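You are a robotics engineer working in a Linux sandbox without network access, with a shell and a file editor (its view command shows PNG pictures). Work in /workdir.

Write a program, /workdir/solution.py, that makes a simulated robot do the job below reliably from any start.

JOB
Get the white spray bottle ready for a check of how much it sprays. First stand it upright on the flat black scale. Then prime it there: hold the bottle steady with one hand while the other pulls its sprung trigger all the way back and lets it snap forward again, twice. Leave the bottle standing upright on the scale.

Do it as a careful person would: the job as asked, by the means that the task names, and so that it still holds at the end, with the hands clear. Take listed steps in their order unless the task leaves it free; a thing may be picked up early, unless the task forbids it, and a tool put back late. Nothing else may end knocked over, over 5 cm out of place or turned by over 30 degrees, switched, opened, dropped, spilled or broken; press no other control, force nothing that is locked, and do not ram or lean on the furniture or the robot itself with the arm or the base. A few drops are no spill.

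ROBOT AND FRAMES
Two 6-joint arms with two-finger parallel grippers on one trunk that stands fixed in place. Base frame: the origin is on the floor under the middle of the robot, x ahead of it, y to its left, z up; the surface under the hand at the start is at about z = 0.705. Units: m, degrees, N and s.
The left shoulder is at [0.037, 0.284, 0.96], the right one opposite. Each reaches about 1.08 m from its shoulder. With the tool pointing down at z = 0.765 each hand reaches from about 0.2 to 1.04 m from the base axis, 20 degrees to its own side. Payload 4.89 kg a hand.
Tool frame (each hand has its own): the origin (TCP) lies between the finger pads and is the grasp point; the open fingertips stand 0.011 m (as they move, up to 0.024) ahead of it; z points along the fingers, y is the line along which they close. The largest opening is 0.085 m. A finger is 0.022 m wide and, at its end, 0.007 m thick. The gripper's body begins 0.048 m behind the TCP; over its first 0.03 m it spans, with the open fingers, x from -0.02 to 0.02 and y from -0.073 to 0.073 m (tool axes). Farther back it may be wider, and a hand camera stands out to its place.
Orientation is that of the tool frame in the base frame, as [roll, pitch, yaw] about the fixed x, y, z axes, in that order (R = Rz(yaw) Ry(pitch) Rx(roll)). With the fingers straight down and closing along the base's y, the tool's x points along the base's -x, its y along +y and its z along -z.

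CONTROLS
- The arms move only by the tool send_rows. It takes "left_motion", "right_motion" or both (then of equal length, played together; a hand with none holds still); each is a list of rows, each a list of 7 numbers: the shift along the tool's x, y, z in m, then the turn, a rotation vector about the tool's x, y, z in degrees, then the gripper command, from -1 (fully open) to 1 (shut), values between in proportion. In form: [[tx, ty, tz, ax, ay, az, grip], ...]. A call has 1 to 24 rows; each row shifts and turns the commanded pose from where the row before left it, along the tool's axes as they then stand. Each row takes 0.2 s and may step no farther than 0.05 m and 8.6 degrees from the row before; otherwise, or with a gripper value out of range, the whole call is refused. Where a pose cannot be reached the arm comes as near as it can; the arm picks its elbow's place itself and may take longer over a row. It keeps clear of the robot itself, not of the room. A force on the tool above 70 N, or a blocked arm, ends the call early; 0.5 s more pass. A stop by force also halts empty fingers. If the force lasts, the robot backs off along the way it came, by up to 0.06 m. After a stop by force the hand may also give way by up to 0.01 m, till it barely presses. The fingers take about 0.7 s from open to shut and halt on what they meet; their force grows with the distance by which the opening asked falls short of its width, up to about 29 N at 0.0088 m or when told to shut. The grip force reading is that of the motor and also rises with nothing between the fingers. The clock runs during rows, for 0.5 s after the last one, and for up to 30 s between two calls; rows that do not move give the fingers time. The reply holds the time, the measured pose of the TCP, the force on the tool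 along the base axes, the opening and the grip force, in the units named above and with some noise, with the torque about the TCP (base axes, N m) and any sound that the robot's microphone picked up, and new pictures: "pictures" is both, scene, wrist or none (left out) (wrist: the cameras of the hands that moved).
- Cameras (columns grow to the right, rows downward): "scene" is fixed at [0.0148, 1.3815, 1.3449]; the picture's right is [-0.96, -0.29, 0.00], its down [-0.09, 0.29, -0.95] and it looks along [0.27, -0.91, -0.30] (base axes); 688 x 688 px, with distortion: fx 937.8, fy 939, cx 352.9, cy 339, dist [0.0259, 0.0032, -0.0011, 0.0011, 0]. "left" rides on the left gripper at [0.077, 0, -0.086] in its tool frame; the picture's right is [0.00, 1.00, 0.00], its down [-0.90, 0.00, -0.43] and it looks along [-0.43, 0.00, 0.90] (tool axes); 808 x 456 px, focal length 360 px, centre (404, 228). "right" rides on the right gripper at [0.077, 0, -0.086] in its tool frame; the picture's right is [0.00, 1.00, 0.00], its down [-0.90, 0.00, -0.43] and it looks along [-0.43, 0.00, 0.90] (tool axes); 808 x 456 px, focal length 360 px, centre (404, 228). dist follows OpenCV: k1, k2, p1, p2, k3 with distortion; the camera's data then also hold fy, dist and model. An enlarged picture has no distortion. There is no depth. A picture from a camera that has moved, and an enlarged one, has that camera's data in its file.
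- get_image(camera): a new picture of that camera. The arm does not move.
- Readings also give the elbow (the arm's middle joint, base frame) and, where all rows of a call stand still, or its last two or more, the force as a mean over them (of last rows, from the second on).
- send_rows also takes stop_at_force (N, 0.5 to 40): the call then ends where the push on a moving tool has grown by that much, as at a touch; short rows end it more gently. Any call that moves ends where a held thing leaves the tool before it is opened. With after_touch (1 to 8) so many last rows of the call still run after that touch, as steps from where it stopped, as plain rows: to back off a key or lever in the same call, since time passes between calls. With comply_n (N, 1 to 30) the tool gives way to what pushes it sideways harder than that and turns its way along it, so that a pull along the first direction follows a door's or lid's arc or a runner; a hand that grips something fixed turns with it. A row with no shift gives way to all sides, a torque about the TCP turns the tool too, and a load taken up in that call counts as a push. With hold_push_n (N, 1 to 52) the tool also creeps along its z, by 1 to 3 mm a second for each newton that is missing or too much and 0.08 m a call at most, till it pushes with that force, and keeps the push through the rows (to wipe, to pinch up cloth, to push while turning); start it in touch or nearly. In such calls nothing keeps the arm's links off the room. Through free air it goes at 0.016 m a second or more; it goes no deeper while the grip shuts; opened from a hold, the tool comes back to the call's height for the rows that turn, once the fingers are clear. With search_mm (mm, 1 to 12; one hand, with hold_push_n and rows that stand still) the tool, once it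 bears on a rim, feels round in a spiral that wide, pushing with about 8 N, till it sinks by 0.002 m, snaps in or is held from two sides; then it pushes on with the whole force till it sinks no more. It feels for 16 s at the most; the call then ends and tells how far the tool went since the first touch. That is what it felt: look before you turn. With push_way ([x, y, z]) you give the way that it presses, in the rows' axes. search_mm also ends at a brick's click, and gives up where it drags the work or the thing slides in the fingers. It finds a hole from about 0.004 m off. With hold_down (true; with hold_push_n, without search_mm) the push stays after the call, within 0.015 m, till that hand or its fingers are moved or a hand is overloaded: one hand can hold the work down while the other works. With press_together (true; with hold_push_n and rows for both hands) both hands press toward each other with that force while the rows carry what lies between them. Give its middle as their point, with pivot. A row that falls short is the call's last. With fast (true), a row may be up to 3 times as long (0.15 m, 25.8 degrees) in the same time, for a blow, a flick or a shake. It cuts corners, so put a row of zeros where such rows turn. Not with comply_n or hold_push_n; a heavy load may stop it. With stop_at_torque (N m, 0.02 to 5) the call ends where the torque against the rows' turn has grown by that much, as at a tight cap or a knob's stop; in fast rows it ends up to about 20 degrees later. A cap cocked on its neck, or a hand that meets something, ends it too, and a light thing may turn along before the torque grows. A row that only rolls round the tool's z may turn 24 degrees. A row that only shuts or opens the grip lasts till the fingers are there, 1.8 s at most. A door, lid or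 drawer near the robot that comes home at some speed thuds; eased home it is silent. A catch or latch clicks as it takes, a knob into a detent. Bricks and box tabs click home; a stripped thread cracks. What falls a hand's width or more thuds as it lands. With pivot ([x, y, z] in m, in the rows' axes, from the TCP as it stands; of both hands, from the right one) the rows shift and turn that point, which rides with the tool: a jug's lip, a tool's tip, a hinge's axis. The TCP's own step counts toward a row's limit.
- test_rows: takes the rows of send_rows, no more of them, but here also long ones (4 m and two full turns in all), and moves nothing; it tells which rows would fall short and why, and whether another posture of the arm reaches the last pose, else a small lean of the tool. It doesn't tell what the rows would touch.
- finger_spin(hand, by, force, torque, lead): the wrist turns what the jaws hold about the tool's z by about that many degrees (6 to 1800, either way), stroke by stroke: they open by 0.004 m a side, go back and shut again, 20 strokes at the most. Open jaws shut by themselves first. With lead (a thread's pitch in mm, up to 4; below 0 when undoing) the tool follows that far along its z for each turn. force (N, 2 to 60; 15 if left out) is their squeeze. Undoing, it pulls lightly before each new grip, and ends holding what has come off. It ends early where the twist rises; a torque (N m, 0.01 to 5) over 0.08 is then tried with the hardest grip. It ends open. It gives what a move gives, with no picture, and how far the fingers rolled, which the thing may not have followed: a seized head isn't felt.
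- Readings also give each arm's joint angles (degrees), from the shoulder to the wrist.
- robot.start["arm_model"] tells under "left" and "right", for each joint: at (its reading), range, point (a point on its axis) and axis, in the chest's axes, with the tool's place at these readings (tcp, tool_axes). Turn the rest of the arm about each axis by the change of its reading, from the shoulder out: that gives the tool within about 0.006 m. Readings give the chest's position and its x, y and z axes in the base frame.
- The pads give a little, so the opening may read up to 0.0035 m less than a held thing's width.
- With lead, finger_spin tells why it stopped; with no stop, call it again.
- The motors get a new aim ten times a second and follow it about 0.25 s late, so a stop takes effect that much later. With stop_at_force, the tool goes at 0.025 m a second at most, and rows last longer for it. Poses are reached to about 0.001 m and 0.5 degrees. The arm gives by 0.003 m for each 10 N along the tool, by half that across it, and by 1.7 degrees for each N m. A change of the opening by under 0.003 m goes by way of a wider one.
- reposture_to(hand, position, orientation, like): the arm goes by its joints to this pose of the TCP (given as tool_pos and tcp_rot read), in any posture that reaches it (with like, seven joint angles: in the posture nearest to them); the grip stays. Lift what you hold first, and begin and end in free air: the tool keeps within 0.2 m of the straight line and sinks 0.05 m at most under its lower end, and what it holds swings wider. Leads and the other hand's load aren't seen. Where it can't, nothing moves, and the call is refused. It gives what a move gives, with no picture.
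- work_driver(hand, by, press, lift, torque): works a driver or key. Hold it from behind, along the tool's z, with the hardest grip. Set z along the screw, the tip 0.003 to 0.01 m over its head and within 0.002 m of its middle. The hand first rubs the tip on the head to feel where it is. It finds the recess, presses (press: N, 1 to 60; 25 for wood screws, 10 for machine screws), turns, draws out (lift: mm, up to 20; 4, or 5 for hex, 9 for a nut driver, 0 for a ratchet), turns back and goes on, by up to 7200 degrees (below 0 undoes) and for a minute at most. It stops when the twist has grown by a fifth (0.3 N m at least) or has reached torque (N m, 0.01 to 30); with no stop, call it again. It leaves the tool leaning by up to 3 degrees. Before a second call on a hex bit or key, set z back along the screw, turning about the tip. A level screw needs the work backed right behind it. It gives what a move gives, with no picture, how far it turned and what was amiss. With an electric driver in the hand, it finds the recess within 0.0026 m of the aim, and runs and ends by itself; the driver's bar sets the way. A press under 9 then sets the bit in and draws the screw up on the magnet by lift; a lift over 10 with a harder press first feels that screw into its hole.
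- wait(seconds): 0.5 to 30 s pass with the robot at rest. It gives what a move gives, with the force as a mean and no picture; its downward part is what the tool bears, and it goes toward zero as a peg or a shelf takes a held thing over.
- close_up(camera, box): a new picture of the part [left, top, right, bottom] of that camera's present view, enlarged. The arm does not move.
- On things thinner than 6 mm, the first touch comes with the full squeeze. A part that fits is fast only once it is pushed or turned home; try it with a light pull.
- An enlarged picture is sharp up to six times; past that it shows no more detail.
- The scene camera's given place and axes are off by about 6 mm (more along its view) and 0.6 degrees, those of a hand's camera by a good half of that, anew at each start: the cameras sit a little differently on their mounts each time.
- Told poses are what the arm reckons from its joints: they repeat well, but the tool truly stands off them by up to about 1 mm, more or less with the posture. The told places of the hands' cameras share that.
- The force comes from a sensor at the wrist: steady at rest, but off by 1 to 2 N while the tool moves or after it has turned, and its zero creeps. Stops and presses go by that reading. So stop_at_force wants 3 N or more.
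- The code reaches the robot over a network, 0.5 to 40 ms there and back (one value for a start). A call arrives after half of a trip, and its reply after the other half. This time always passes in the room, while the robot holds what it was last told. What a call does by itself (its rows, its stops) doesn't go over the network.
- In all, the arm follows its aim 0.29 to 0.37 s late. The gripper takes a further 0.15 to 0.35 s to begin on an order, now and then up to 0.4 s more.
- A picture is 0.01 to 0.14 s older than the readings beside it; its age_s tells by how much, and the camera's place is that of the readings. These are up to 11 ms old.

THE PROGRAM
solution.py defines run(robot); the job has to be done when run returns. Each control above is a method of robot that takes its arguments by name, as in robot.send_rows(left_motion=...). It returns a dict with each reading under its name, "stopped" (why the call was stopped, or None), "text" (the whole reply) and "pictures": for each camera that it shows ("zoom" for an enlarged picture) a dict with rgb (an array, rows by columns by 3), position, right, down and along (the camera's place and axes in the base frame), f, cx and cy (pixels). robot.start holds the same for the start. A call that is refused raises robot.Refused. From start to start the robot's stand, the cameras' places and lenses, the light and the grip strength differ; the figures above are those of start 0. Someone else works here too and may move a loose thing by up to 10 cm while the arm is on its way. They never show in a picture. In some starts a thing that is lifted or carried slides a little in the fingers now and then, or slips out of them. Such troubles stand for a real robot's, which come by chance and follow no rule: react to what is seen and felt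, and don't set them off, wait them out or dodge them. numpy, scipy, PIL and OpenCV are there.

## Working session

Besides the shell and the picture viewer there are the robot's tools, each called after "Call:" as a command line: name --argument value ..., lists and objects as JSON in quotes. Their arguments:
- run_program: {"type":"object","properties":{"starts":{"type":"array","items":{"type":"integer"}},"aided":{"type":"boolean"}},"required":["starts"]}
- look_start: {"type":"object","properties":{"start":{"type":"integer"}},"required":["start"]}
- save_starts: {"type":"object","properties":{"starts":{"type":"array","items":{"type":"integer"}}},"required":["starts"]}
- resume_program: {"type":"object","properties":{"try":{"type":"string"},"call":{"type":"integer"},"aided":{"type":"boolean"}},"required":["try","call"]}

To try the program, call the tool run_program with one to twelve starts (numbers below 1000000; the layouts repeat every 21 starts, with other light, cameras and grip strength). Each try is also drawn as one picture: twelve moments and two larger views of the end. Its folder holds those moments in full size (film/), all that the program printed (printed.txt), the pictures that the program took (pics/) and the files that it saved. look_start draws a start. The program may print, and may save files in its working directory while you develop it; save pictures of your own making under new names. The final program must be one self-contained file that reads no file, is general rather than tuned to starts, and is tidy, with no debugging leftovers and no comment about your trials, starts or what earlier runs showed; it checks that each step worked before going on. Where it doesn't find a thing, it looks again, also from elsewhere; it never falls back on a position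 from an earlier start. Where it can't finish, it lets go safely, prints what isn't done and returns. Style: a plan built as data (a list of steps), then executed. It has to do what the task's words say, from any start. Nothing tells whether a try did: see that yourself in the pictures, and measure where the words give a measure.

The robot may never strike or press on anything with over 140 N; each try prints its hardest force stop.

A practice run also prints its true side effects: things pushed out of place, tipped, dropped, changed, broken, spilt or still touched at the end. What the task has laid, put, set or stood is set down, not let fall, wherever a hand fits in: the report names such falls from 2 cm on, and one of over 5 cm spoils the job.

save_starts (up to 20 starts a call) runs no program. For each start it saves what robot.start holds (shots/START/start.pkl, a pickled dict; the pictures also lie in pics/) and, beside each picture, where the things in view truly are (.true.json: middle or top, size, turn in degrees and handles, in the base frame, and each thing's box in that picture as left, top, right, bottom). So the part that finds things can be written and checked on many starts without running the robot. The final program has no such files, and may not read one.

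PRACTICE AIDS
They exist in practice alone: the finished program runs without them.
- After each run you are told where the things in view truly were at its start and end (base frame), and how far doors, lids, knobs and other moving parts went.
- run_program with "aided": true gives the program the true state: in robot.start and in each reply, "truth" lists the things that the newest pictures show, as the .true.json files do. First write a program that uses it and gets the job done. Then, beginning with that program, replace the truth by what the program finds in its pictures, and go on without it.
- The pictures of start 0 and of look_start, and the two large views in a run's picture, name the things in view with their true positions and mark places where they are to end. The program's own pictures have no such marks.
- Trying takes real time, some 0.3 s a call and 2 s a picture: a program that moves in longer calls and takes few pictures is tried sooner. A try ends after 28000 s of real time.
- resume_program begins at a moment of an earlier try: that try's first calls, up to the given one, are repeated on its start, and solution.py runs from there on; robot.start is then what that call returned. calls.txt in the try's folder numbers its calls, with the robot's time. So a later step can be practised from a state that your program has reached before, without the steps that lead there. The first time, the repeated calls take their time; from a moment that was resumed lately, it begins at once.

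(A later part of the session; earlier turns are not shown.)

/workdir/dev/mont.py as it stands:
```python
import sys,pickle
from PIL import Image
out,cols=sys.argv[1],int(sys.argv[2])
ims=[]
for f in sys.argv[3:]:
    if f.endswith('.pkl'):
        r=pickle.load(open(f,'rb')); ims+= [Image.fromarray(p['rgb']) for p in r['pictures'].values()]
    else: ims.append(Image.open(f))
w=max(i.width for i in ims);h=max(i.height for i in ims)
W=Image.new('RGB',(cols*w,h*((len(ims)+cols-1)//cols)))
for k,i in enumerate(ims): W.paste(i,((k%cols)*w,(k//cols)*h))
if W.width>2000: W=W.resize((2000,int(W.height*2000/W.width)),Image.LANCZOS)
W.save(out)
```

Call:
run_program --starts '[0,1,2,3,4,5,6,7,8,10,11,12]' --aided true

```text
start 0: the program ran to its end; ended at 23 s after 20 calls; force stops 0; side effects: spray is still touched; picture: runs/005_start0/film.png
truly, at the start (base frame, m): spray bottle middle [0.433, -0.1, 0.84], turned 180.0 degrees; kitchen scale pan top [0.627, 0.135, 0.723], turned 90.0 degrees; spray bottle trigger middle [0.469, -0.1, 0.93], turned to -0.0 degrees (shut 0.0, open 20.0); press lever middle [0.597, 0.399, 0.947], turned to -0.0 degrees (shut 0.0, open 110.0); press ram middle [0.63, 0.35, 0.86], slid to -0.0 (shut 0.0, open 0.048); lock plunger middle [0.558, -0.188, 0.714], turned -177.0 degrees; lock plunger middle [0.595, -0.204, 0.714], turned -98.0 degrees; white parts tray middle [0.582, -0.275, 0.712], turned 90.0 degrees; lock plunger middle [0.619, -0.212, 0.714], turned -112.0 degrees; lock plunger middle [0.632, -0.234, 0.714], turned 177.0 degrees; lock barrel middle [0.614, -0.328, 0.717], turned -152.0 degrees; lock plunger middle [0.607, -0.183, 0.714], turned 129.0 degrees; lock plunger middle [0.629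, -0.191, 0.714], turned -136.0 degrees; lock barrel middle [0.572, -0.364, 0.717], turned -129.0 degrees; lock barrel middle [0.603, -0.35, 0.716], turned 108.0 degrees; lock barrel middle [0.63, -0.346, 0.717], turned 43.0 degrees
truly, at the end (base frame, m): spray bottle middle [0.573, 0.171, 0.86], turned 145.0 degrees; kitchen scale pan top [0.629, 0.135, 0.723], turned 90.0 degrees; spray bottle trigger middle [0.638, 0.127, 0.919], turned to -0.0 degrees (shut 0.0, open 20.0); press ram middle [0.63, 0.35, 0.86], slid to -0.0 (shut 0.0, open 0.048); press lever middle [0.597, 0.399, 0.947], turned to -0.0 degrees (shut 0.0, open 110.0); kitchen scale middle [0.647, 0.135, 0.714], turned 90.0 degrees; lock barrel middle [0.572, -0.364, 0.717], turned -129.0 degrees; kitchen scale tare button middle [0.733, 0.19, 0.724], slid to -0.0 (shut 0.0, open 0.002); lock barrel middle [0.609, -0.371, 0.716], turned -9.0 degrees; lock barrel middle [0.603, -0.35, 0.716], turned 108.0 degrees; lock barrel middle [0.632, -0.369, 0.717], turned -155.0 degrees; lock barrel middle [0.614, -0.328, 0.717], turned -152.0 degrees; lock barrel middle [0.63, -0.346, 0.717], turned 43.0 degrees; cord lock middle [0.564, -0.024, 0.718], turned 40.0 degrees; cord lock button middle [0.572, -0.033, 0.715], slid to -0.0 (shut 0.0, open 0.004); white parts tray middle [0.582, -0.275, 0.712], turned 90.0 degrees
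truly, parts that move: spray bottle trigger turns from 0 (shut) to 20 (open) degrees: -0 at the start, -0 to -0 on the way, -0 at the end; press lever turns from 0 (shut) to 110 (open) degrees: -0 at the start, -0 to -0 on the way, -0 at the end; press ram slides from 0 (shut) to 48 (open) mm: -0 at the start, -0 to -0 on the way, -0 at the end; cord lock button slides from 0 (shut) to 4 (open) mm: -0 at the start, -0 to -0 on the way, -0 at the end; kitchen scale tare button slides from 0 (shut) to 2 (open) mm: -0 at the start, -0 to -0 on the way, -0 at the end

start 1: the program ran to its end; ended at 25 s after 20 calls; force stops 0; side effects: spray is still touched; picture: runs/005_start1/film.png
truly, at the start (base frame, m): spray bottle middle [0.383, -0.05, 0.84], turned 180.0 degrees; kitchen scale pan top [0.577, 0.185, 0.723], turned 90.0 degrees; spray bottle trigger middle [0.419, -0.05, 0.93], turned to -0.0 degrees (shut 0.0, open 20.0); press lever middle [0.547, 0.449, 0.947], turned to -0.0 degrees (shut 0.0, open 110.0); press ram middle [0.58, 0.4, 0.86], slid to -0.0 (shut 0.0, open 0.048); lock plunger middle [0.582, -0.184, 0.714], turned 177.0 degrees; lock plunger middle [0.569, -0.162, 0.714], turned -112.0 degrees; lock plunger middle [0.545, -0.154, 0.714], turned -98.0 degrees; lock barrel middle [0.564, -0.278, 0.717], turned -152.0 degrees; lock plunger middle [0.579, -0.141, 0.714], turned -136.0 degrees; kitchen scale tare button middle [0.681, 0.24, 0.724], slid to -0.0 (shut 0.0, open 0.002); lock plunger middle [0.557, -0.133, 0.714], turned 129.0 degrees; white parts tray middle [0.532, -0.225, 0.712], turned 90.0 degrees; lock barrel middle [0.58, -0.296, 0.717], turned 43.0 degrees; lock plunger middle [0.508,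 -0.138, 0.714], turned -177.0 degrees; lock barrel middle [0.553, -0.3, 0.716], turned 108.0 degrees
truly, at the end (base frame, m): spray bottle middle [0.579, 0.184, 0.858], turned 145.0 degrees; kitchen scale pan top [0.577, 0.185, 0.723], turned 90.0 degrees; spray bottle trigger middle [0.609, 0.163, 0.948], turned to -0.0 degrees (shut 0.0, open 20.0); press ram middle [0.58, 0.4, 0.86], slid to -0.0 (shut 0.0, open 0.048); kitchen scale middle [0.595, 0.185, 0.714], turned 90.0 degrees; press lever middle [0.547, 0.449, 0.947], turned to -0.0 degrees (shut 0.0, open 110.0); kitchen scale tare button middle [0.681, 0.24, 0.724], slid to -0.0 (shut 0.0, open 0.002); lock barrel middle [0.522, -0.314, 0.717], turned -129.0 degrees; lock barrel middle [0.559, -0.321, 0.716], turned -9.0 degrees; lock barrel middle [0.582, -0.319, 0.717], turned -155.0 degrees; lock barrel middle [0.553, -0.3, 0.716], turned 108.0 degrees; cord lock middle [0.514, 0.026, 0.718], turned 40.0 degrees; lock barrel middle [0.58, -0.296, 0.717], turned 43.0 degrees; cord lock button middle [0.522, 0.017, 0.715], slid to -0.0 (shut 0.0, open 0.004); lock barrel middle [0.564, -0.278, 0.717], turned -152.0 degrees; cord lock middle [0.57, 0.002, 0.718], turned -20.0 degrees
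truly, parts that move: spray bottle trigger turns from 0 (shut) to 20 (open) degrees: -0 at the start, -0 to -0 on the way, -0 at the end; press lever turns from 0 (shut) to 110 (open) degrees: -0 at the start, -0 to -0 on the way, -0 at the end; press ram slides from 0 (shut) to 48 (open) mm: -0 at the start, -0 to -0 on the way, -0 at the end; kitchen scale tare button slides from 0 (shut) to 2 (open) mm: -0 at the start, -0 to -0 on the way, -0 at the end; cord lock button slides from 0 (shut) to 4 (open) mm: -0 at the start, -0 to -0 on the way, -0 at the end

start 2: the program ran to its end; ended at 26 s after 20 calls; force stops 0; side effects: spray is still touched; picture: runs/005_start2/film.png
truly, at the start (base frame, m): spray bottle middle [0.383, -0.1, 0.84], turned 180.0 degrees; kitchen scale pan top [0.577, 0.135, 0.723], turned 90.0 degrees; spray bottle trigger middle [0.419, -0.1, 0.93], turned to -0.0 degrees (shut 0.0, open 20.0); press lever middle [0.547, 0.399, 0.947], turned to -0.0 degrees (shut 0.0, open 110.0); press ram middle [0.58, 0.35, 0.86], slid to -0.0 (shut 0.0, open 0.048); kitchen scale tare button middle [0.681, 0.19, 0.724], slid to -0.0 (shut 0.0, open 0.002); kitchen scale middle [0.595, 0.135, 0.714], turned 90.0 degrees; lock barrel middle [0.564, -0.328, 0.717], turned -152.0 degrees; lock barrel middle [0.58, -0.346, 0.717], turned 43.0 degrees; lock barrel middle [0.553, -0.35, 0.716], turned 108.0 degrees; lock spring middle [0.571, -0.285, 0.711], turned 157.0 degrees; lock barrel middle [0.582, -0.369, 0.717], turned -155.0 degrees; lock spring middle [0.58, -0.272, 0.711], turned 160.0 degrees; lock barrel middle [0.559, -0.371, 0.716], turned -9.0 degrees; lock plunger middle [0.582, -0.234, 0.714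], turned 177.0 degrees; lock spring coils middle [0.527, -0.291, 0.711], slid to 0.0 (shut 0.0, open 0.007)
truly, at the end (base frame, m): spray bottle middle [0.578, 0.135, 0.858], turned 145.0 degrees; kitchen scale pan top [0.577, 0.135, 0.723], turned 90.0 degrees; spray bottle trigger middle [0.608, 0.114, 0.948], turned to -0.0 degrees (shut 0.0, open 20.0); press ram middle [0.58, 0.35, 0.86], slid to -0.0 (shut 0.0, open 0.048); kitchen scale middle [0.595, 0.135, 0.714], turned 90.0 degrees; press lever middle [0.547, 0.399, 0.947], turned to -0.0 degrees (shut 0.0, open 110.0); kitchen scale tare button middle [0.681, 0.19, 0.724], slid to -0.0 (shut 0.0, open 0.002); lock barrel middle [0.522, -0.364, 0.717], turned -129.0 degrees; lock barrel middle [0.559, -0.371, 0.716], turned -9.0 degrees; lock barrel middle [0.582, -0.369, 0.717], turned -155.0 degrees; lock barrel middle [0.553, -0.35, 0.716], turned 108.0 degrees; lock barrel middle [0.58, -0.346, 0.717], turned 43.0 degrees; lock barrel middle [0.564, -0.328, 0.717], turned -152.0 degrees; cord lock middle [0.514, -0.024, 0.718], turned 40.0 degrees; lock spring coils middle [0.527, -0.291, 0.711], slid to 0.0 (shut 0.0, open 0.007); cord lock button middle [0.522, -0.033, 0.715], slid to -0.0 (shut 0.0, open 0.004)
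truly, parts that move: spray bottle trigger turns from 0 (shut) to 20 (open) degrees: -0 at the start, -0 to -0 on the way, -0 at the end; press lever turns from 0 (shut) to 110 (open) degrees: -0 at the start, -0 to -0 on the way, -0 at the end; press ram slides from 0 (shut) to 48 (open) mm: -0 at the start, -0 to -0 on the way, -0 at the end; kitchen scale tare button slides from 0 (shut) to 2 (open) mm: -0 at the start, -0 to -0 on the way, -0 at the end; lock spring coils slides from 0 (shut) to 7 (open) mm: 0 at the start, 0 to 0 on the way, 0 at the end; cord lock button slides from 0 (shut) to 4 (open) mm: -0 at the start, -0 to -0 on the way, -0 at the end

start 3: the program ran to its end; ended at 25 s after 20 calls; force stops 0; side effects: spray is still touched; picture: runs/005_start3/film.png
truly, at the start (base frame, m): spray bottle middle [0.433, -0.1, 0.84], turned 180.0 degrees; kitchen scale pan top [0.627, 0.135, 0.723], turned 90.0 degrees; spray bottle trigger middle [0.469, -0.1, 0.93], turned to -0.0 degrees (shut 0.0, open 20.0); press lever middle [0.597, 0.399, 0.947], turned to -0.0 degrees (shut 0.0, open 110.0); press ram middle [0.63, 0.35, 0.86], slid to -0.0 (shut 0.0, open 0.048); kitchen scale middle [0.645, 0.135, 0.714], turned 90.0 degrees; lock barrel middle [0.572, -0.364, 0.717], turned -129.0 degrees; lock barrel middle [0.614, -0.328, 0.717], turned -152.0 degrees; lock barrel middle [0.603, -0.35, 0.716], turned 108.0 degrees; white parts tray middle [0.582, -0.275, 0.712], turned 90.0 degrees; lock barrel middle [0.609, -0.371, 0.716], turned -9.0 degrees; kitchen scale tare button middle [0.731, 0.19, 0.724], slid to -0.0 (shut 0.0, open 0.002); lock barrel middle [0.63, -0.346, 0.717], turned 43.0 degrees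; lock barrel middle [0.632, -0.369, 0.717], turned -155.0 degrees; lock plunger middle [0.595, -0.204, 0.714], turned -98.0 degrees; lock plunger middle [0.558, -0.188, 0.714], turned -177.0 degrees
truly, at the end (base frame, m): spray bottle middle [0.629, 0.133, 0.858], turned 145.0 degrees; kitchen scale pan top [0.627, 0.135, 0.723], turned 90.0 degrees; spray bottle trigger middle [0.66, 0.112, 0.948], turned to -0.0 degrees (shut 0.0, open 20.0); press ram middle [0.63, 0.35, 0.86], slid to -0.0 (shut 0.0, open 0.048); kitchen scale middle [0.645, 0.135, 0.714], turned 90.0 degrees; press lever middle [0.597, 0.399, 0.947], turned to -0.0 degrees (shut 0.0, open 110.0); kitchen scale tare button middle [0.731, 0.19, 0.724], slid to -0.0 (shut 0.0, open 0.002); lock barrel middle [0.572, -0.364, 0.717], turned -129.0 degrees; lock barrel middle [0.609, -0.371, 0.716], turned -9.0 degrees; lock barrel middle [0.603, -0.35, 0.716], turned 108.0 degrees; lock barrel middle [0.632, -0.369, 0.717], turned -155.0 degrees; lock barrel middle [0.614, -0.328, 0.717], turned -152.0 degrees; lock barrel middle [0.63, -0.346, 0.717], turned 43.0 degrees; cord lock middle [0.564, -0.024, 0.718], turned 40.0 degrees; cord lock button middle [0.572, -0.033, 0.715], slid to -0.0 (shut 0.0, open 0.004); cord lock middle [0.62, -0.048, 0.718], turned -20.0 degrees
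truly, parts that move: spray bottle trigger turns from 0 (shut) to 20 (open) degrees: -0 at the start, -0 to -0 on the way, -0 at the end; press lever turns from 0 (shut) to 110 (open) degrees: -0 at the start, -0 to -0 on the way, -0 at the end; press ram slides from 0 (shut) to 48 (open) mm: -0 at the start, -0 to -0 on the way, -0 at the end; kitchen scale tare button slides from 0 (shut) to 2 (open) mm: -0 at the start, -0 to -0 on the way, -0 at the end; cord lock button slides from 0 (shut) to 4 (open) mm: -0 at the start, -0 to -0 on the way, -0 at the end

start 4: the program ran to its end; ended at 25 s after 20 calls; force stops 0; side effects: spray is still touched; picture: runs/005_start4/film.png
truly, at the start (base frame, m): spray bottle middle [0.383, -0.05, 0.84], turned 180.0 degrees; kitchen scale pan top [0.577, 0.185, 0.723], turned 90.0 degrees; spray bottle trigger middle [0.419, -0.05, 0.93], turned to -0.0 degrees (shut 0.0, open 20.0); press ram middle [0.58, 0.4, 0.86], slid to -0.0 (shut 0.0, open 0.048); press lever middle [0.547, 0.449, 0.947], turned to -0.0 degrees (shut 0.0, open 110.0); press counter reset key middle [0.615, 0.492, 0.855], slid to -0.0 (shut 0.0, open 0.002); kitchen scale tare button middle [0.681, 0.24, 0.724], slid to -0.0 (shut 0.0, open 0.002); lock barrel middle [0.58, -0.296, 0.717], turned 43.0 degrees; lock barrel middle [0.582, -0.319, 0.717], turned -155.0 degrees; lock barrel middle [0.564, -0.278, 0.717], turned -152.0 degrees; lock barrel middle [0.559, -0.321, 0.716], turned -9.0 degrees; lock barrel middle [0.553, -0.3, 0.716], turned 108.0 degrees; lock barrel middle [0.522, -0.314, 0.717], turned -129.0 degrees; lock plunger middle [0.582, -0.184, 0.714], turned 177.0 degrees; white parts tray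 middle [0.532, -0.225, 0.712], turned 90.0 degrees; lock plunger middle [0.569, -0.162, 0.714], turned -112.0 degrees
truly, at the end (base frame, m): spray bottle middle [0.579, 0.182, 0.858], turned 145.0 degrees; kitchen scale pan top [0.577, 0.185, 0.723], turned 90.0 degrees; spray bottle trigger middle [0.609, 0.162, 0.949], turned to -0.0 degrees (shut 0.0, open 20.0); press ram middle [0.58, 0.4, 0.86], slid to -0.0 (shut 0.0, open 0.048); kitchen scale middle [0.595, 0.185, 0.714], turned 90.0 degrees; press lever middle [0.547, 0.449, 0.947], turned to -0.0 degrees (shut 0.0, open 110.0); kitchen scale tare button middle [0.681, 0.24, 0.724], slid to -0.0 (shut 0.0, open 0.002); lock barrel middle [0.522, -0.314, 0.717], turned -129.0 degrees; lock barrel middle [0.559, -0.321, 0.716], turned -9.0 degrees; lock barrel middle [0.582, -0.319, 0.717], turned -155.0 degrees; lock barrel middle [0.553, -0.3, 0.716], turned 108.0 degrees; cord lock middle [0.514, 0.026, 0.718], turned 40.0 degrees; lock barrel middle [0.58, -0.296, 0.717], turned 43.0 degrees; cord lock button middle [0.522, 0.017, 0.715], slid to -0.0 (shut 0.0, open 0.004); cord lock middle [0.57, 0.002, 0.718], turned -20.0 degrees; lock barrel middle [0.564, -0.278, 0.717], turned -152.0 degrees
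truly, parts that move: spray bottle trigger turns from 0 (shut) to 20 (open) degrees: -0 at the start, -0 to -0 on the way, -0 at the end; press ram slides from 0 (shut) to 48 (open) mm: -0 at the start, -0 to -0 on the way, -0 at the end; press lever turns from 0 (shut) to 110 (open) degrees: -0 at the start, -0 to -0 on the way, -0 at the end; press counter reset key slides from 0 (shut) to 2 (open) mm: -0 at the start, -0 to -0 on the way, -0 at the end; kitchen scale tare button slides from 0 (shut) to 2 (open) mm: -0 at the start, -0 to -0 on the way, -0 at the end; tally count key slides from 0 (shut) to 2 (open) mm: -0 at the start, -0 to -0 on the way, -0 at the end; cord lock button slides from 0 (shut) to 4 (open) mm: -0 at the start, -0 to -0 on the way, -0 at the end

start 5: the program ran to its end; ended at 24 s after 20 calls; force stops 0; side effects: spray is still touched; picture: runs/005_start5/film.png
truly, at the start (base frame, m): spray bottle middle [0.383, -0.1, 0.84], turned -180.0 degrees; kitchen scale pan top [0.577, 0.135, 0.723], turned 90.0 degrees; spray bottle trigger middle [0.419, -0.1, 0.93], turned to -0.0 degrees (shut 0.0, open 20.0); press ram middle [0.58, 0.35, 0.86], slid to -0.0 (shut 0.0, open 0.048); press lever middle [0.547, 0.399, 0.947], turned to -0.0 degrees (shut 0.0, open 110.0); lock barrel middle [0.564, -0.328, 0.717], turned -152.0 degrees; lock barrel middle [0.58, -0.346, 0.717], turned 43.0 degrees; lock barrel middle [0.553, -0.35, 0.716], turned 108.0 degrees; lock barrel middle [0.582, -0.369, 0.717], turned -155.0 degrees; lock barrel middle [0.559, -0.371, 0.716], turned -9.0 degrees; lock barrel middle [0.522, -0.364, 0.717], turned -129.0 degrees; white parts tray middle [0.532, -0.275, 0.712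], turned 90.0 degrees; lock plunger middle [0.582, -0.234, 0.714], turned 177.0 degrees; lock plunger middle [0.569, -0.212, 0.714], turned -112.0 degrees; kitchen scale middle [0.595, 0.135, 0.714], turned 90.0 degrees; lock plunger middle [0.545, -0.204, 0.714], turned -98.0 degrees
truly, at the end (base frame, m): spray bottle middle [0.579, 0.134, 0.858], turned 145.0 degrees; kitchen scale pan top [0.577, 0.135, 0.723], turned 90.0 degrees; spray bottle trigger middle [0.609, 0.113, 0.948], turned to -0.0 degrees (shut 0.0, open 20.0); press ram middle [0.58, 0.35, 0.86], slid to -0.0 (shut 0.0, open 0.048); press lever middle [0.547, 0.399, 0.947], turned to -0.0 degrees (shut 0.0, open 110.0); kitchen scale middle [0.595, 0.135, 0.714], turned 90.0 degrees; lock barrel middle [0.522, -0.364, 0.717], turned -129.0 degrees; lock barrel middle [0.559, -0.371, 0.716], turned -9.0 degrees; kitchen scale tare button middle [0.681, 0.19, 0.724], slid to -0.0 (shut 0.0, open 0.002); lock barrel middle [0.582, -0.369, 0.717], turned -155.0 degrees; lock barrel middle [0.553, -0.35, 0.716], turned 108.0 degrees; lock barrel middle [0.58, -0.346, 0.717], turned 43.0 degrees; lock barrel middle [0.564, -0.328, 0.717], turned -152.0 degrees; cord lock middle [0.514, -0.024, 0.718], turned 40.0 degrees; white parts tray middle [0.532, -0.275, 0.712], turned 90.0 degrees; cord lock button middle [0.522, -0.033, 0.715], slid to -0.0 (shut 0.0, open 0.004)
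truly, parts that move: spray bottle trigger turns from 0 (shut) to 20 (open) degrees: -0 at the start, -0 to -0 on the way, -0 at the end; press ram slides from 0 (shut) to 48 (open) mm: -0 at the start, -0 to -0 on the way, -0 at the end; press lever turns from 0 (shut) to 110 (open) degrees: -0 at the start, -0 to -0 on the way, -0 at the end; kitchen scale tare button slides from 0 (shut) to 2 (open) mm: -0 at the start, -0 to -0 on the way, -0 at the end; cord lock button slides from 0 (shut) to 4 (open) mm: -0 at the start, -0 to -0 on the way, -0 at the end

start 6: the program ran to its end; ended at 25 s after 20 calls; force stops 0; side effects: spray is still touched; picture: runs/005_start6/film.png
truly, at the start (base frame, m): spray bottle middle [0.433, -0.1, 0.84], turned 180.0 degrees; kitchen scale pan top [0.627, 0.135, 0.723], turned 90.0 degrees; spray bottle trigger middle [0.469, -0.1, 0.93], turned to -0.0 degrees (shut 0.0, open 20.0); press ram middle [0.63, 0.35, 0.86], slid to -0.0 (shut 0.0, open 0.048); press lever middle [0.597, 0.399, 0.947], turned to -0.0 degrees (shut 0.0, open 110.0); kitchen scale tare button middle [0.731, 0.19, 0.724], slid to -0.0 (shut 0.0, open 0.002); kitchen scale middle [0.645, 0.135, 0.714], turned 90.0 degrees; lock barrel middle [0.572, -0.364, 0.717], turned -129.0 degrees; lock barrel middle [0.614, -0.328, 0.717], turned -152.0 degrees; white parts tray middle [0.582, -0.275, 0.712], turned 90.0 degrees; lock barrel middle [0.603, -0.35, 0.716], turned 108.0 degrees; lock barrel middle [0.609, -0.371, 0.716], turned -9.0 degrees; lock barrel middle [0.63, -0.346, 0.717], turned 43.0 degrees; lock plunger middle [0.558, -0.188, 0.714], turned -177.0 degrees; lock plunger middle [0.595, -0.204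, 0.714], turned -98.0 degrees; lock plunger middle [0.632, -0.234, 0.714], turned 177.0 degrees
truly, at the end (base frame, m): spray bottle middle [0.628, 0.133, 0.858], turned 145.0 degrees; kitchen scale pan top [0.627, 0.135, 0.723], turned 90.0 degrees; spray bottle trigger middle [0.658, 0.112, 0.948], turned to -0.0 degrees (shut 0.0, open 20.0); press ram middle [0.63, 0.35, 0.86], slid to -0.0 (shut 0.0, open 0.048); kitchen scale middle [0.645, 0.135, 0.714], turned 90.0 degrees; press lever middle [0.597, 0.399, 0.947], turned to -0.0 degrees (shut 0.0, open 110.0); kitchen scale tare button middle [0.731, 0.19, 0.724], slid to -0.0 (shut 0.0, open 0.002); lock barrel middle [0.572, -0.364, 0.717], turned -129.0 degrees; lock barrel middle [0.609, -0.371, 0.716], turned -9.0 degrees; lock barrel middle [0.603, -0.35, 0.716], turned 108.0 degrees; lock barrel middle [0.632, -0.369, 0.717], turned -155.0 degrees; lock barrel middle [0.614, -0.328, 0.717], turned -152.0 degrees; cord lock middle [0.564, -0.024, 0.718], turned 40.0 degrees; lock barrel middle [0.63, -0.346, 0.717], turned 43.0 degrees; cord lock button middle [0.572, -0.033, 0.715], slid to -0.0 (shut 0.0, open 0.004); cord lock middle [0.62, -0.048, 0.718], turned -20.0 degrees
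truly, parts that move: spray bottle trigger turns from 0 (shut) to 20 (open) degrees: -0 at the start, -0 to -0 on the way, -0 at the end; press ram slides from 0 (shut) to 48 (open) mm: -0 at the start, -0 to -0 on the way, -0 at the end; press lever turns from 0 (shut) to 110 (open) degrees: -0 at the start, -0 to -0 on the way, -0 at the end; kitchen scale tare button slides from 0 (shut) to 2 (open) mm: -0 at the start, -0 to -0 on the way, -0 at the end; cord lock button slides from 0 (shut) to 4 (open) mm: -0 at the start, -0 to -0 on the way, -0 at the end

start 7: the program ran to its end; ended at 23 s after 20 calls; force stops 0; side effects: spray tipped; picture: runs/005_start7/film.png
truly, at the start (base frame, m): spray bottle middle [0.383, -0.05, 0.84], turned 180.0 degrees; kitchen scale pan top [0.577, 0.185, 0.723], turned 90.0 degrees; spray bottle trigger middle [0.419, -0.05, 0.93], turned to -0.0 degrees (shut 0.0, open 20.0); press ram middle [0.58, 0.4, 0.86], slid to -0.0 (shut 0.0, open 0.048); press lever middle [0.547, 0.449, 0.947], turned to -0.0 degrees (shut 0.0, open 110.0); kitchen scale tare button middle [0.681, 0.24, 0.724], slid to -0.0 (shut 0.0, open 0.002); kitchen scale middle [0.595, 0.185, 0.714], turned 90.0 degrees; lock plunger middle [0.582, -0.184, 0.714], turned 177.0 degrees; lock plunger middle [0.579, -0.141, 0.714], turned -136.0 degrees; lock plunger middle [0.569, -0.162, 0.714], turned -112.0 degrees; lock plunger middle [0.557, -0.133, 0.714], turned 129.0 degrees; lock plunger middle [0.545, -0.154, 0.714], turned -98.0 degrees; lock barrel middle [0.564, -0.278, 0.717], turned -152.0 degrees; cord lock middle [0.572, -0.062, 0.718], turned -120.0 degrees; lock barrel middle [0.58, -0.296, 0.717],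 turned 43.0 degrees; white parts tray middle [0.532, -0.225, 0.712], turned 90.0 degrees
truly, at the end (base frame, m): spray bottle middle [0.534, 0.31, 0.734], turned 83.0 degrees; kitchen scale pan top [0.578, 0.185, 0.723], turned 90.0 degrees; spray bottle trigger middle [0.619, 0.263, 0.736], turned to -0.0 degrees (shut 0.0, open 20.0); press ram middle [0.58, 0.4, 0.86], slid to -0.0 (shut 0.0, open 0.048); press lever middle [0.547, 0.449, 0.947], turned to -0.0 degrees (shut 0.0, open 110.0); kitchen scale middle [0.596, 0.185, 0.714], turned 90.0 degrees; kitchen scale tare button middle [0.682, 0.24, 0.724], slid to -0.0 (shut 0.0, open 0.002); lock barrel middle [0.522, -0.314, 0.717], turned -129.0 degrees; lock barrel middle [0.559, -0.321, 0.716], turned -9.0 degrees; lock barrel middle [0.582, -0.319, 0.717], turned -155.0 degrees; lock barrel middle [0.553, -0.3, 0.716], turned 108.0 degrees; lock barrel middle [0.58, -0.296, 0.717], turned 43.0 degrees; lock barrel middle [0.564, -0.278, 0.717], turned -152.0 degrees; cord lock middle [0.514, 0.026, 0.718], turned 40.0 degrees; parts basket middle [0.673, -0.557, 0.742], turned 83.0 degrees; cord lock button middle [0.522, 0.017, 0.715], slid to -0.0 (shut 0.0, open 0.004)
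truly, parts that move: spray bottle trigger turns from 0 (shut) to 20 (open) degrees: -0 at the start, -0 to -0 on the way, -0 at the end; press ram slides from 0 (shut) to 48 (open) mm: -0 at the start, -0 to -0 on the way, -0 at the end; press lever turns from 0 (shut) to 110 (open) degrees: -0 at the start, -0 to -0 on the way, -0 at the end; kitchen scale tare button slides from 0 (shut) to 2 (open) mm: -0 at the start, -0 to -0 on the way, -0 at the end; cord lock button slides from 0 (shut) to 4 (open) mm: -0 at the start, -0 to -0 on the way, -0 at the end

start 8: the program ran to its end; ended at 25 s after 20 calls; force stops 0; side effects: spray is still touched; picture: runs/005_start8/film.png
truly, at the start (base frame, m): spray bottle middle [0.383, -0.1, 0.84], turned 180.0 degrees; kitchen scale pan top [0.577, 0.135, 0.723], turned 90.0 degrees; spray bottle trigger middle [0.419, -0.1, 0.93], turned to -0.0 degrees (shut 0.0, open 20.0); press lever middle [0.547, 0.399, 0.947], turned to -0.0 degrees (shut 0.0, open 110.0); press ram middle [0.58, 0.35, 0.86], slid to -0.0 (shut 0.0, open 0.048); kitchen scale middle [0.595, 0.135, 0.714], turned 90.0 degrees; kitchen scale tare button middle [0.681, 0.19, 0.724], slid to -0.0 (shut 0.0, open 0.002); lock barrel middle [0.564, -0.328, 0.717], turned -152.0 degrees; lock barrel middle [0.58, -0.346, 0.717], turned 43.0 degrees; lock spring middle [0.58, -0.272, 0.711], turned 160.0 degrees; lock spring middle [0.571, -0.285, 0.711], turned 157.0 degrees; lock plunger middle [0.582, -0.234, 0.714], turned 177.0 degrees; lock barrel middle [0.582, -0.369, 0.717], turned -155.0 degrees; lock barrel middle [0.553, -0.35, 0.716], turned 108.0 degrees; lock plunger middle [0.569, -0.212, 0.714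], turned -112.0 degrees; lock barrel middle [0.559, -0.371, 0.716], turned -9.0 degrees
truly, at the end (base frame, m): spray bottle middle [0.579, 0.133, 0.858], turned 145.0 degrees; kitchen scale pan top [0.577, 0.135, 0.723], turned 90.0 degrees; spray bottle trigger middle [0.609, 0.112, 0.948], turned to -0.0 degrees (shut 0.0, open 20.0); press ram middle [0.58, 0.35, 0.86], slid to -0.0 (shut 0.0, open 0.048); kitchen scale middle [0.595, 0.135, 0.714], turned 90.0 degrees; press lever middle [0.547, 0.399, 0.947], turned to -0.0 degrees (shut 0.0, open 110.0); kitchen scale tare button middle [0.681, 0.19, 0.724], slid to -0.0 (shut 0.0, open 0.002); lock barrel middle [0.522, -0.364, 0.717], turned -129.0 degrees; lock barrel middle [0.559, -0.371, 0.716], turned -9.0 degrees; lock barrel middle [0.582, -0.369, 0.717], turned -155.0 degrees; lock barrel middle [0.553, -0.35, 0.716], turned 108.0 degrees; lock barrel middle [0.58, -0.346, 0.717], turned 43.0 degrees; lock barrel middle [0.564, -0.328, 0.717], turned -152.0 degrees; cord lock middle [0.514, -0.024, 0.718], turned 40.0 degrees; lock spring middle [0.531, -0.293, 0.711], turned -118.0 degrees; cord lock button middle [0.522, -0.033, 0.715], slid to -0.0 (shut 0.0, open 0.004)
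truly, parts that move: spray bottle trigger turns from 0 (shut) to 20 (open) degrees: -0 at the start, -0 to -0 on the way, -0 at the end; press lever turns from 0 (shut) to 110 (open) degrees: -0 at the start, -0 to -0 on the way, -0 at the end; press ram slides from 0 (shut) to 48 (open) mm: -0 at the start, -0 to -0 on the way, -0 at the end; kitchen scale tare button slides from 0 (shut) to 2 (open) mm: -0 at the start, -0 to -0 on the way, -0 at the end; cord lock button slides from 0 (shut) to 4 (open) mm: -0 at the start, -0 to -0 on the way, -0 at the end

start 10: the program ran to its end; ended at 26 s after 20 calls; force stops 0; side effects: spray is still touched; picture: runs/005_start10/film.png
truly, at the start (base frame, m): spray bottle middle [0.383, -0.05, 0.84], turned 180.0 degrees; kitchen scale pan top [0.577, 0.185, 0.723], turned 90.0 degrees; spray bottle trigger middle [0.419, -0.05, 0.93], turned to -0.0 degrees (shut 0.0, open 20.0); press lever middle [0.547, 0.449, 0.947], turned to -0.0 degrees (shut 0.0, open 110.0); press ram middle [0.58, 0.4, 0.86], slid to -0.0 (shut 0.0, open 0.048); lock barrel middle [0.564, -0.278, 0.717], turned -152.0 degrees; lock barrel middle [0.58, -0.296, 0.717], turned 43.0 degrees; lock barrel middle [0.553, -0.3, 0.716], turned 108.0 degrees; lock barrel middle [0.582, -0.319, 0.717], turned -155.0 degrees; lock barrel middle [0.559, -0.321, 0.716], turned -9.0 degrees; lock plunger middle [0.582, -0.184, 0.714], turned 177.0 degrees; lock barrel middle [0.522, -0.314, 0.717], turned -129.0 degrees; white parts tray middle [0.532, -0.225, 0.712], turned 90.0 degrees; lock plunger middle [0.569, -0.162, 0.714], turned -112.0 degrees; lock plunger middle [0.545, -0.154, 0.714], turned -98.0 degrees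; lock plunger middle [0.579, -0.141, 0.714], turned -136.0 degrees
truly, at the end (base frame, m): spray bottle middle [0.578, 0.183, 0.858], turned 145.0 degrees; kitchen scale pan top [0.577, 0.185, 0.723], turned 90.0 degrees; spray bottle trigger middle [0.609, 0.163, 0.948], turned to -0.0 degrees (shut 0.0, open 20.0); press ram middle [0.58, 0.4, 0.86], slid to -0.0 (shut 0.0, open 0.048); kitchen scale middle [0.595, 0.185, 0.714], turned 90.0 degrees; press lever middle [0.547, 0.449, 0.947], turned to -0.0 degrees (shut 0.0, open 110.0); kitchen scale tare button middle [0.681, 0.24, 0.724], slid to -0.0 (shut 0.0, open 0.002); lock barrel middle [0.522, -0.314, 0.717], turned -129.0 degrees; lock barrel middle [0.559, -0.321, 0.716], turned -9.0 degrees; lock barrel middle [0.582, -0.319, 0.717], turned -155.0 degrees; lock barrel middle [0.553, -0.3, 0.716], turned 108.0 degrees; cord lock middle [0.514, 0.026, 0.718], turned 40.0 degrees; lock barrel middle [0.58, -0.296, 0.717], turned 43.0 degrees; cord lock button middle [0.522, 0.017, 0.715], slid to -0.0 (shut 0.0, open 0.004); lock barrel middle [0.564, -0.278, 0.717], turned -152.0 degrees; cord lock middle [0.57, 0.002, 0.718], turned -20.0 degrees
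truly, parts that move: spray bottle trigger turns from 0 (shut) to 20 (open) degrees: -0 at the start, -0 to -0 on the way, -0 at the end; press lever turns from 0 (shut) to 110 (open) degrees: -0 at the start, -0 to -0 on the way, -0 at the end; press ram slides from 0 (shut) to 48 (open) mm: -0 at the start, -0 to -0 on the way, -0 at the end; kitchen scale tare button slides from 0 (shut) to 2 (open) mm: -0 at the start, -0 to -0 on the way, -0 at the end; cord lock button slides from 0 (shut) to 4 (open) mm: -0 at the start, -0 to -0 on the way, -0 at the end

start 11: the program ran to its end; ended at 16 s after 16 calls; force stops 0; side effects: none; picture: runs/005_start11/film.png
truly, at the start (base frame, m): spray bottle middle [0.383, -0.1, 0.84], turned -180.0 degrees; kitchen scale pan top [0.577, 0.135, 0.723], turned 90.0 degrees; spray bottle trigger middle [0.419, -0.1, 0.93], turned to -0.0 degrees (shut 0.0, open 20.0); press lever middle [0.547, 0.399, 0.947], turned to -0.0 degrees (shut 0.0, open 110.0); press ram middle [0.58, 0.35, 0.86], slid to -0.0 (shut 0.0, open 0.048); press counter reset key middle [0.614, 0.442, 0.855], slid to -0.0 (shut 0.0, open 0.002); lock barrel middle [0.582, -0.369, 0.717], turned -155.0 degrees; lock barrel middle [0.58, -0.346, 0.717], turned 43.0 degrees; lock barrel middle [0.559, -0.371, 0.716], turned -9.0 degrees; lock barrel middle [0.564, -0.328, 0.717], turned -152.0 degrees; lock barrel middle [0.553, -0.35, 0.716], turned 108.0 degrees; lock barrel middle [0.522, -0.364, 0.717], turned -129.0 degrees; lock plunger middle [0.582, -0.234, 0.714], turned 177.0 degrees; white parts tray middle [0.532, -0.275, 0.712], turned 90.0 degrees; lock plunger middle [0.569, -0.212, 0.714], turned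 -112.0 degrees; kitchen scale tare button middle [0.681, 0.19, 0.724], slid to -0.0 (shut 0.0, open 0.002)
truly, at the end (base frame, m): spray bottle middle [0.383, -0.095, 0.84], turned 179.0 degrees; kitchen scale pan top [0.577, 0.135, 0.723], turned 90.0 degrees; spray bottle trigger middle [0.42, -0.096, 0.93], turned to -0.0 degrees (shut 0.0, open 20.0); lock barrel middle [0.522, -0.364, 0.717], turned -129.0 degrees; lock barrel middle [0.559, -0.371, 0.716], turned -9.0 degrees; lock barrel middle [0.582, -0.369, 0.717], turned -155.0 degrees; lock barrel middle [0.553, -0.35, 0.716], turned 108.0 degrees; lock barrel middle [0.58, -0.346, 0.717], turned 43.0 degrees; lock barrel middle [0.564, -0.328, 0.717], turned -152.0 degrees; cord lock middle [0.514, -0.024, 0.718], turned 40.0 degrees; cord lock button middle [0.522, -0.033, 0.715], slid to -0.0 (shut 0.0, open 0.004); cord lock button middle [0.527, -0.118, 0.715], slid to -0.0 (shut 0.0, open 0.004); cord lock middle [0.538, -0.114, 0.718], turned -70.0 degrees; cord lock middle [0.548, -0.078, 0.718], turned 130.0 degrees; blue sample tray middle [0.532, -0.06, 0.712], turned 90.0 degrees; white parts tray middle [0.532, -0.275, 0.712], turned 90.0 degrees
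truly, parts that move: spray bottle trigger turns from 0 (shut) to 20 (open) degrees: -0 at the start, -0 to -0 on the way, -0 at the end; press lever turns from 0 (shut) to 110 (open) degrees: -0 at the start, -0 to -0 on the way, -0 at the end; press ram slides from 0 (shut) to 48 (open) mm: -0 at the start, -0 to -0 on the way, -0 at the end; press counter reset key slides from 0 (shut) to 2 (open) mm: -0 at the start, -0 to -0 on the way, -0 at the end; kitchen scale tare button slides from 0 (shut) to 2 (open) mm: -0 at the start, -0 to -0 on the way, -0 at the end; cord lock button slides from 0 (shut) to 4 (open) mm: -0 at the start, -0 to -0 on the way, -0 at the end

start 12: the program ran to its end; ended at 25 s after 20 calls; force stops 0; side effects: spray is still touched; picture: runs/005_start12/film.png
truly, at the start (base frame, m): spray bottle middle [0.433, -0.1, 0.84], turned 180.0 degrees; kitchen scale pan top [0.627, 0.135, 0.723], turned 90.0 degrees; spray bottle trigger middle [0.469, -0.1, 0.93], turned to -0.0 degrees (shut 0.0, open 20.0); press lever middle [0.597, 0.399, 0.947], turned to -0.0 degrees (shut 0.0, open 110.0); press ram middle [0.63, 0.35, 0.86], slid to -0.0 (shut 0.0, open 0.048); kitchen scale middle [0.645, 0.135, 0.714], turned 90.0 degrees; lock barrel middle [0.614, -0.328, 0.717], turned -152.0 degrees; lock barrel middle [0.63, -0.346, 0.717], turned 43.0 degrees; lock plunger middle [0.632, -0.234, 0.714], turned 177.0 degrees; lock barrel middle [0.632, -0.369, 0.717], turned -155.0 degrees; lock barrel middle [0.603, -0.35, 0.716], turned 108.0 degrees; lock plunger middle [0.619, -0.212, 0.714], turned -112.0 degrees; lock barrel middle [0.609, -0.371, 0.716], turned -9.0 degrees; lock plunger middle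 [0.629, -0.191, 0.714], turned -136.0 degrees; white parts tray middle [0.582, -0.275, 0.712], turned 90.0 degrees; lock plunger middle [0.595, -0.204, 0.714], turned -98.0 degrees
truly, at the end (base frame, m): spray bottle middle [0.628, 0.134, 0.858], turned 145.0 degrees; kitchen scale pan top [0.627, 0.135, 0.723], turned 90.0 degrees; spray bottle trigger middle [0.659, 0.113, 0.948], turned to -0.0 degrees (shut 0.0, open 20.0); press ram middle [0.63, 0.35, 0.86], slid to -0.0 (shut 0.0, open 0.048); kitchen scale middle [0.645, 0.135, 0.714], turned 90.0 degrees; press lever middle [0.597, 0.399, 0.947], turned to -0.0 degrees (shut 0.0, open 110.0); kitchen scale tare button middle [0.731, 0.19, 0.724], slid to -0.0 (shut 0.0, open 0.002); lock barrel middle [0.572, -0.364, 0.717], turned -129.0 degrees; lock barrel middle [0.609, -0.371, 0.716], turned -9.0 degrees; lock barrel middle [0.603, -0.35, 0.716], turned 108.0 degrees; lock barrel middle [0.632, -0.369, 0.717], turned -155.0 degrees; lock barrel middle [0.614, -0.328, 0.717], turned -152.0 degrees; lock barrel middle [0.63, -0.346, 0.717], turned 43.0 degrees; cord lock middle [0.564, -0.024, 0.718], turned 40.0 degrees; cord lock button middle [0.572, -0.033, 0.715], slid to -0.0 (shut 0.0, open 0.004); cord lock middle [0.62, -0.048, 0.718], turned -20.0 degrees
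truly, parts that move: spray bottle trigger turns from 0 (shut) to 20 (open) degrees: -0 at the start, -0 to -0 on the way, -0 at the end; press lever turns from 0 (shut) to 110 (open) degrees: -0 at the start, -0 to -0 on the way, -0 at the end; press ram slides from 0 (shut) to 48 (open) mm: -0 at the start, -0 to -0 on the way, -0 at the end; cord lock button slides from 0 (shut) to 4 (open) mm: -0 at the start, -0 to -0 on the way, -0 at the end; kitchen scale tare button slides from 0 (shut) to 2 (open) mm: -0 at the start, -0 to -0 on the way, -0 at the end
```

```bash
cd /workdir && for s in 0 7 11; do echo == $s; grep -v "{'name'" runs/005_start$s/log.txt | sed -E 's/ op ([0-9.]+) ([0-9.]+) \[[^]]*\]/ \1 \2/; s/None \[\]//; s/pan .*//; s/, / /g' | tail -n +14 | paste - - | cut -c1-330; done; for s in 1 2 3 4 5 6 8 10 12; do echo $s $(grep "  bottle" runs/005_start$s/log.txt | awk '{print $6 $7}' | tr '\n' ' '); done; python3 dev/mont.py pics/a.png 3 runs/005_start0/s1.pkl runs/005_start7/s1.pkl runs/005_start11/s1.pkl
```

```text
== 0
11.9 left [0.4295 -0.1003 0.9611] [-179.8 0.0 -180.0] F [-0.2 0.8 0.2] T [-0.11 -0.05 -0.01] 0.0241 28.6 	    bottle [0.432 -0.1 0.84] -180.0 0 [0.705 0.975] 
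13.4 left [0.4296 -0.0998 0.9932] [-179.9 0.0 -180.0] F [0.6 -0.2 -7.7] T [-0.01 0.08 -0.02] 0.0241 28.9 	    bottle [0.431 -0.099 0.843] -180.0 0 [0.708 0.978] 
15.2 left [0.4305 0.0171 0.9936] [-179.9 0.0 -180.0] F [0.0 -0.4 -7.8] T [0.0 0.0 0.0] 0.0241 28.2 	    bottle [0.433 0.018 0.843] -180.0 0 [0.708 0.978] 
17.1 left [0.4297 0.1356 0.9921] [179.9 0.0 180.0] F [0.4 -0.4 -8.2] T [0.04 0.05 -0.01] 0.0241 29.0 	    bottle [0.432 0.137 0.842] 180.0 1 [0.706 0.977] 
18.7 left [0.5286 0.1359 0.9941] [-180.0 -0.6 -180.0] F [-2.7 -0.3 -4.1] T [0.04 0.35 0.0] 0.0241 28.9 	    bottle [0.507 0.137 0.845] 180.0 10 [0.702 0.988] 
20.4 left [0.6268 0.1347 0.9943] [-179.8 0.2 179.8] F [-3.2 0.3 -4.9] T [-0.03 0.2 -0.04] 0.0241 29.1 	    bottle [0.561 0.135 0.86] 180.0 31 [0.715 1.004] 
22.0 left [0.6272 0.1343 0.9944] [179.9 0.4 145.1] F [-1.2 -0.9 -0.4] T [-0.13 0.08 0.08] 0.0241 29.0 	    bottle [0.572 0.171 0.86] 145.0 31 [0.716 1.005] 
23.3 left [0.6279 0.1348 0.9948] [179.9 0.7 145.3] F [-0.2 0.2 -4.4] T [-0.07 -0.14 -0.02] 0.0241 28.5 stopped in row 4 (left hand): the force on the tool changed by as much as was asked; the commanded pose now lies on the row's line as far along as the tool got []	    bottle [0.573 0.171 0.86] 145.0 31 [0.716 1.005] 
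== 7
11.8 left [0.3798 -0.0499 0.9603] [179.9 0.1 179.9] F [1.0 1.2 0.0] T [-0.12 0.13 0.03] 0.0239 23.6 	    bottle [0.382 -0.05 0.84] 180.0 0 [0.705 0.975] 
13.4 left [0.3801 -0.0511 0.993] [-179.8 0.2 179.9] F [0.5 -0.3 -8.9] T [0.04 0.09 0.0] 0.0239 24.0 	    bottle [0.383 -0.052 0.873] 180.0 0 [0.738 1.008] 
15.3 left [0.3803 0.0682 0.993] [180.0 -0.1 179.9] F [-0.2 -0.1 -7.5] T [-0.01 -0.02 0.01] 0.0239 23.8 	    bottle [0.383 0.068 0.872] 180.0 0 [0.737 1.007] 
17.1 left [0.3791 0.1855 0.9934] [180.0 -0.1 179.9] F [-0.1 0.5 -8.3] T [-0.07 -0.02 0.0] 0.0239 23.9 	    bottle [0.381 0.186 0.867] -180.0 1 [0.732 1.003] 
18.7 left [0.4795 0.1849 0.9957] [179.9 -0.1 -179.7] F [-1.2 1.2 -0.6] T [-0.05 0.08 0.01] 0.0239 23.7 	    bottle [0.439 0.184 0.843] -180.0 6 [0.703 0.983] 
20.3 left [0.5759 0.1847 0.9913] [-180.0 0.2 179.7] F [-2.4 0.9 -6.7] T [-0.05 0.12 -0.03] 0.0236 23.6 	    bottle [0.494 0.185 0.856] 180.0 26 [0.71 1.002] 
21.8 left [0.5778 0.1851 0.996] [-179.9 0.5 156.9] F [-1.1 -1.1 -1.3] T [0.16 -0.14 0.04] 0.0 19.3 stopped in row 5 (left hand): the held thing left the tool; the commanded pose is now the measured one []	    bottle [0.544 0.306 0.746] 82.0 85 [0.705 0.787] 
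23.3 left [0.5775 0.1851 0.9959] [-179.9 0.5 156.9] F [-0.9 -0.9 -0.3] T [0.14 -0.11 0.03] 0.0 19.1 	    bottle [0.534 0.31 0.734] 83.0 90 [0.7 0.768] 
== 11
11.6 left [0.3801 -0.1004 0.9605] [-179.8 0.1 -179.8] F [-0.4 0.6 0.4] T [0.06 -0.07 0.0] 0.024 40.1 	    bottle [0.383 -0.1 0.84] -180.0 0 [0.705 0.975] 
13.3 left [0.3809 -0.1002 0.9965] [-179.6 0.3 -179.8] F [-0.7 0.0 1.3] T [-0.16 -0.04 -0.02] 0.0216 39.8 	    bottle [0.383 -0.1 0.84] -180.0 0 [0.705 0.975] 
14.3 left [0.3817 -0.081 0.996] [-179.7 0.3 -179.9] F [-0.7 -1.3 -0.8] T [0.17 -0.07 0.01] 0.0 32.3 stopped in row 3 (left hand): the held thing left the tool; the commanded pose is now the measured one []	    bottle [0.382 -0.114 0.841] 180.0 6 [0.704 0.979] 
15.8 left [0.3813 -0.0804 0.9969] [-179.5 0.4 -179.9] F [-0.1 -0.5 0.4] T [0.09 -0.01 0.01] 0.0 32.6 	    bottle [0.383 -0.095 0.84] 179.0 0 [0.705 0.975] 
1 0[0.705, 0[0.705, 0[0.705, 0[0.705, 0[0.705, 0[0.705, 0[0.705, 0[0.705, 0[0.738, 0[0.737, 0[0.737, 0[0.737, 0[0.738, 0[0.738, 0[0.723,
2 0[0.705, 0[0.705, 0[0.705, 0[0.705, 0[0.705, 0[0.705, 0[0.705, 0[0.705, 0[0.737, 0[0.737, 0[0.737, 0[0.737, 0[0.737, 0[0.737, 0[0.723,
3 0[0.705, 0[0.705, 0[0.705, 0[0.705, 0[0.705, 0[0.705, 0[0.705, 0[0.705, 0[0.737, 0[0.736, 0[0.736, 0[0.737, 0[0.737, 0[0.738, 0[0.723,
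4 0[0.705, 0[0.705, 0[0.705, 0[0.705, 0[0.705, 0[0.705, 0[0.705, 0[0.705, 0[0.737, 0[0.737, 1[0.735, 1[0.737, 0[0.738, 1[0.737, 1[0.723,
5 0[0.705, 0[0.705, 0[0.705, 0[0.705, 0[0.705, 0[0.705, 0[0.705, 0[0.705, 0[0.737, 0[0.728, 0[0.729, 0[0.73, 0[0.73, 0[0.724, 0[0.723,
6 0[0.705, 0[0.705, 0[0.705, 0[0.705, 0[0.705, 0[0.705, 0[0.705, 0[0.705, 0[0.737, 0[0.737, 0[0.736, 0[0.737, 0[0.737, 0[0.737, 0[0.723,
8 0[0.705, 0[0.705, 0[0.705, 0[0.705, 0[0.705, 0[0.705, 0[0.705, 0[0.705, 0[0.737, 0[0.736, 0[0.736, 0[0.737, 0[0.736, 0[0.736, 0[0.723,
10 0[0.705, 0[0.705, 0[0.705, 0[0.705, 0[0.705, 0[0.705, 0[0.705, 0[0.705, 0[0.737, 0[0.737, 0[0.736, 0[0.737, 0[0.737, 0[0.737, 0[0.723,
12 0[0.705, 0[0.705, 0[0.705, 0[0.705, 0[0.705, 0[0.705, 0[0.705, 0[0.705, 0[0.736, 0[0.736, 0[0.736, 0[0.736, 0[0.736, 1[0.736, 1[0.723,
```

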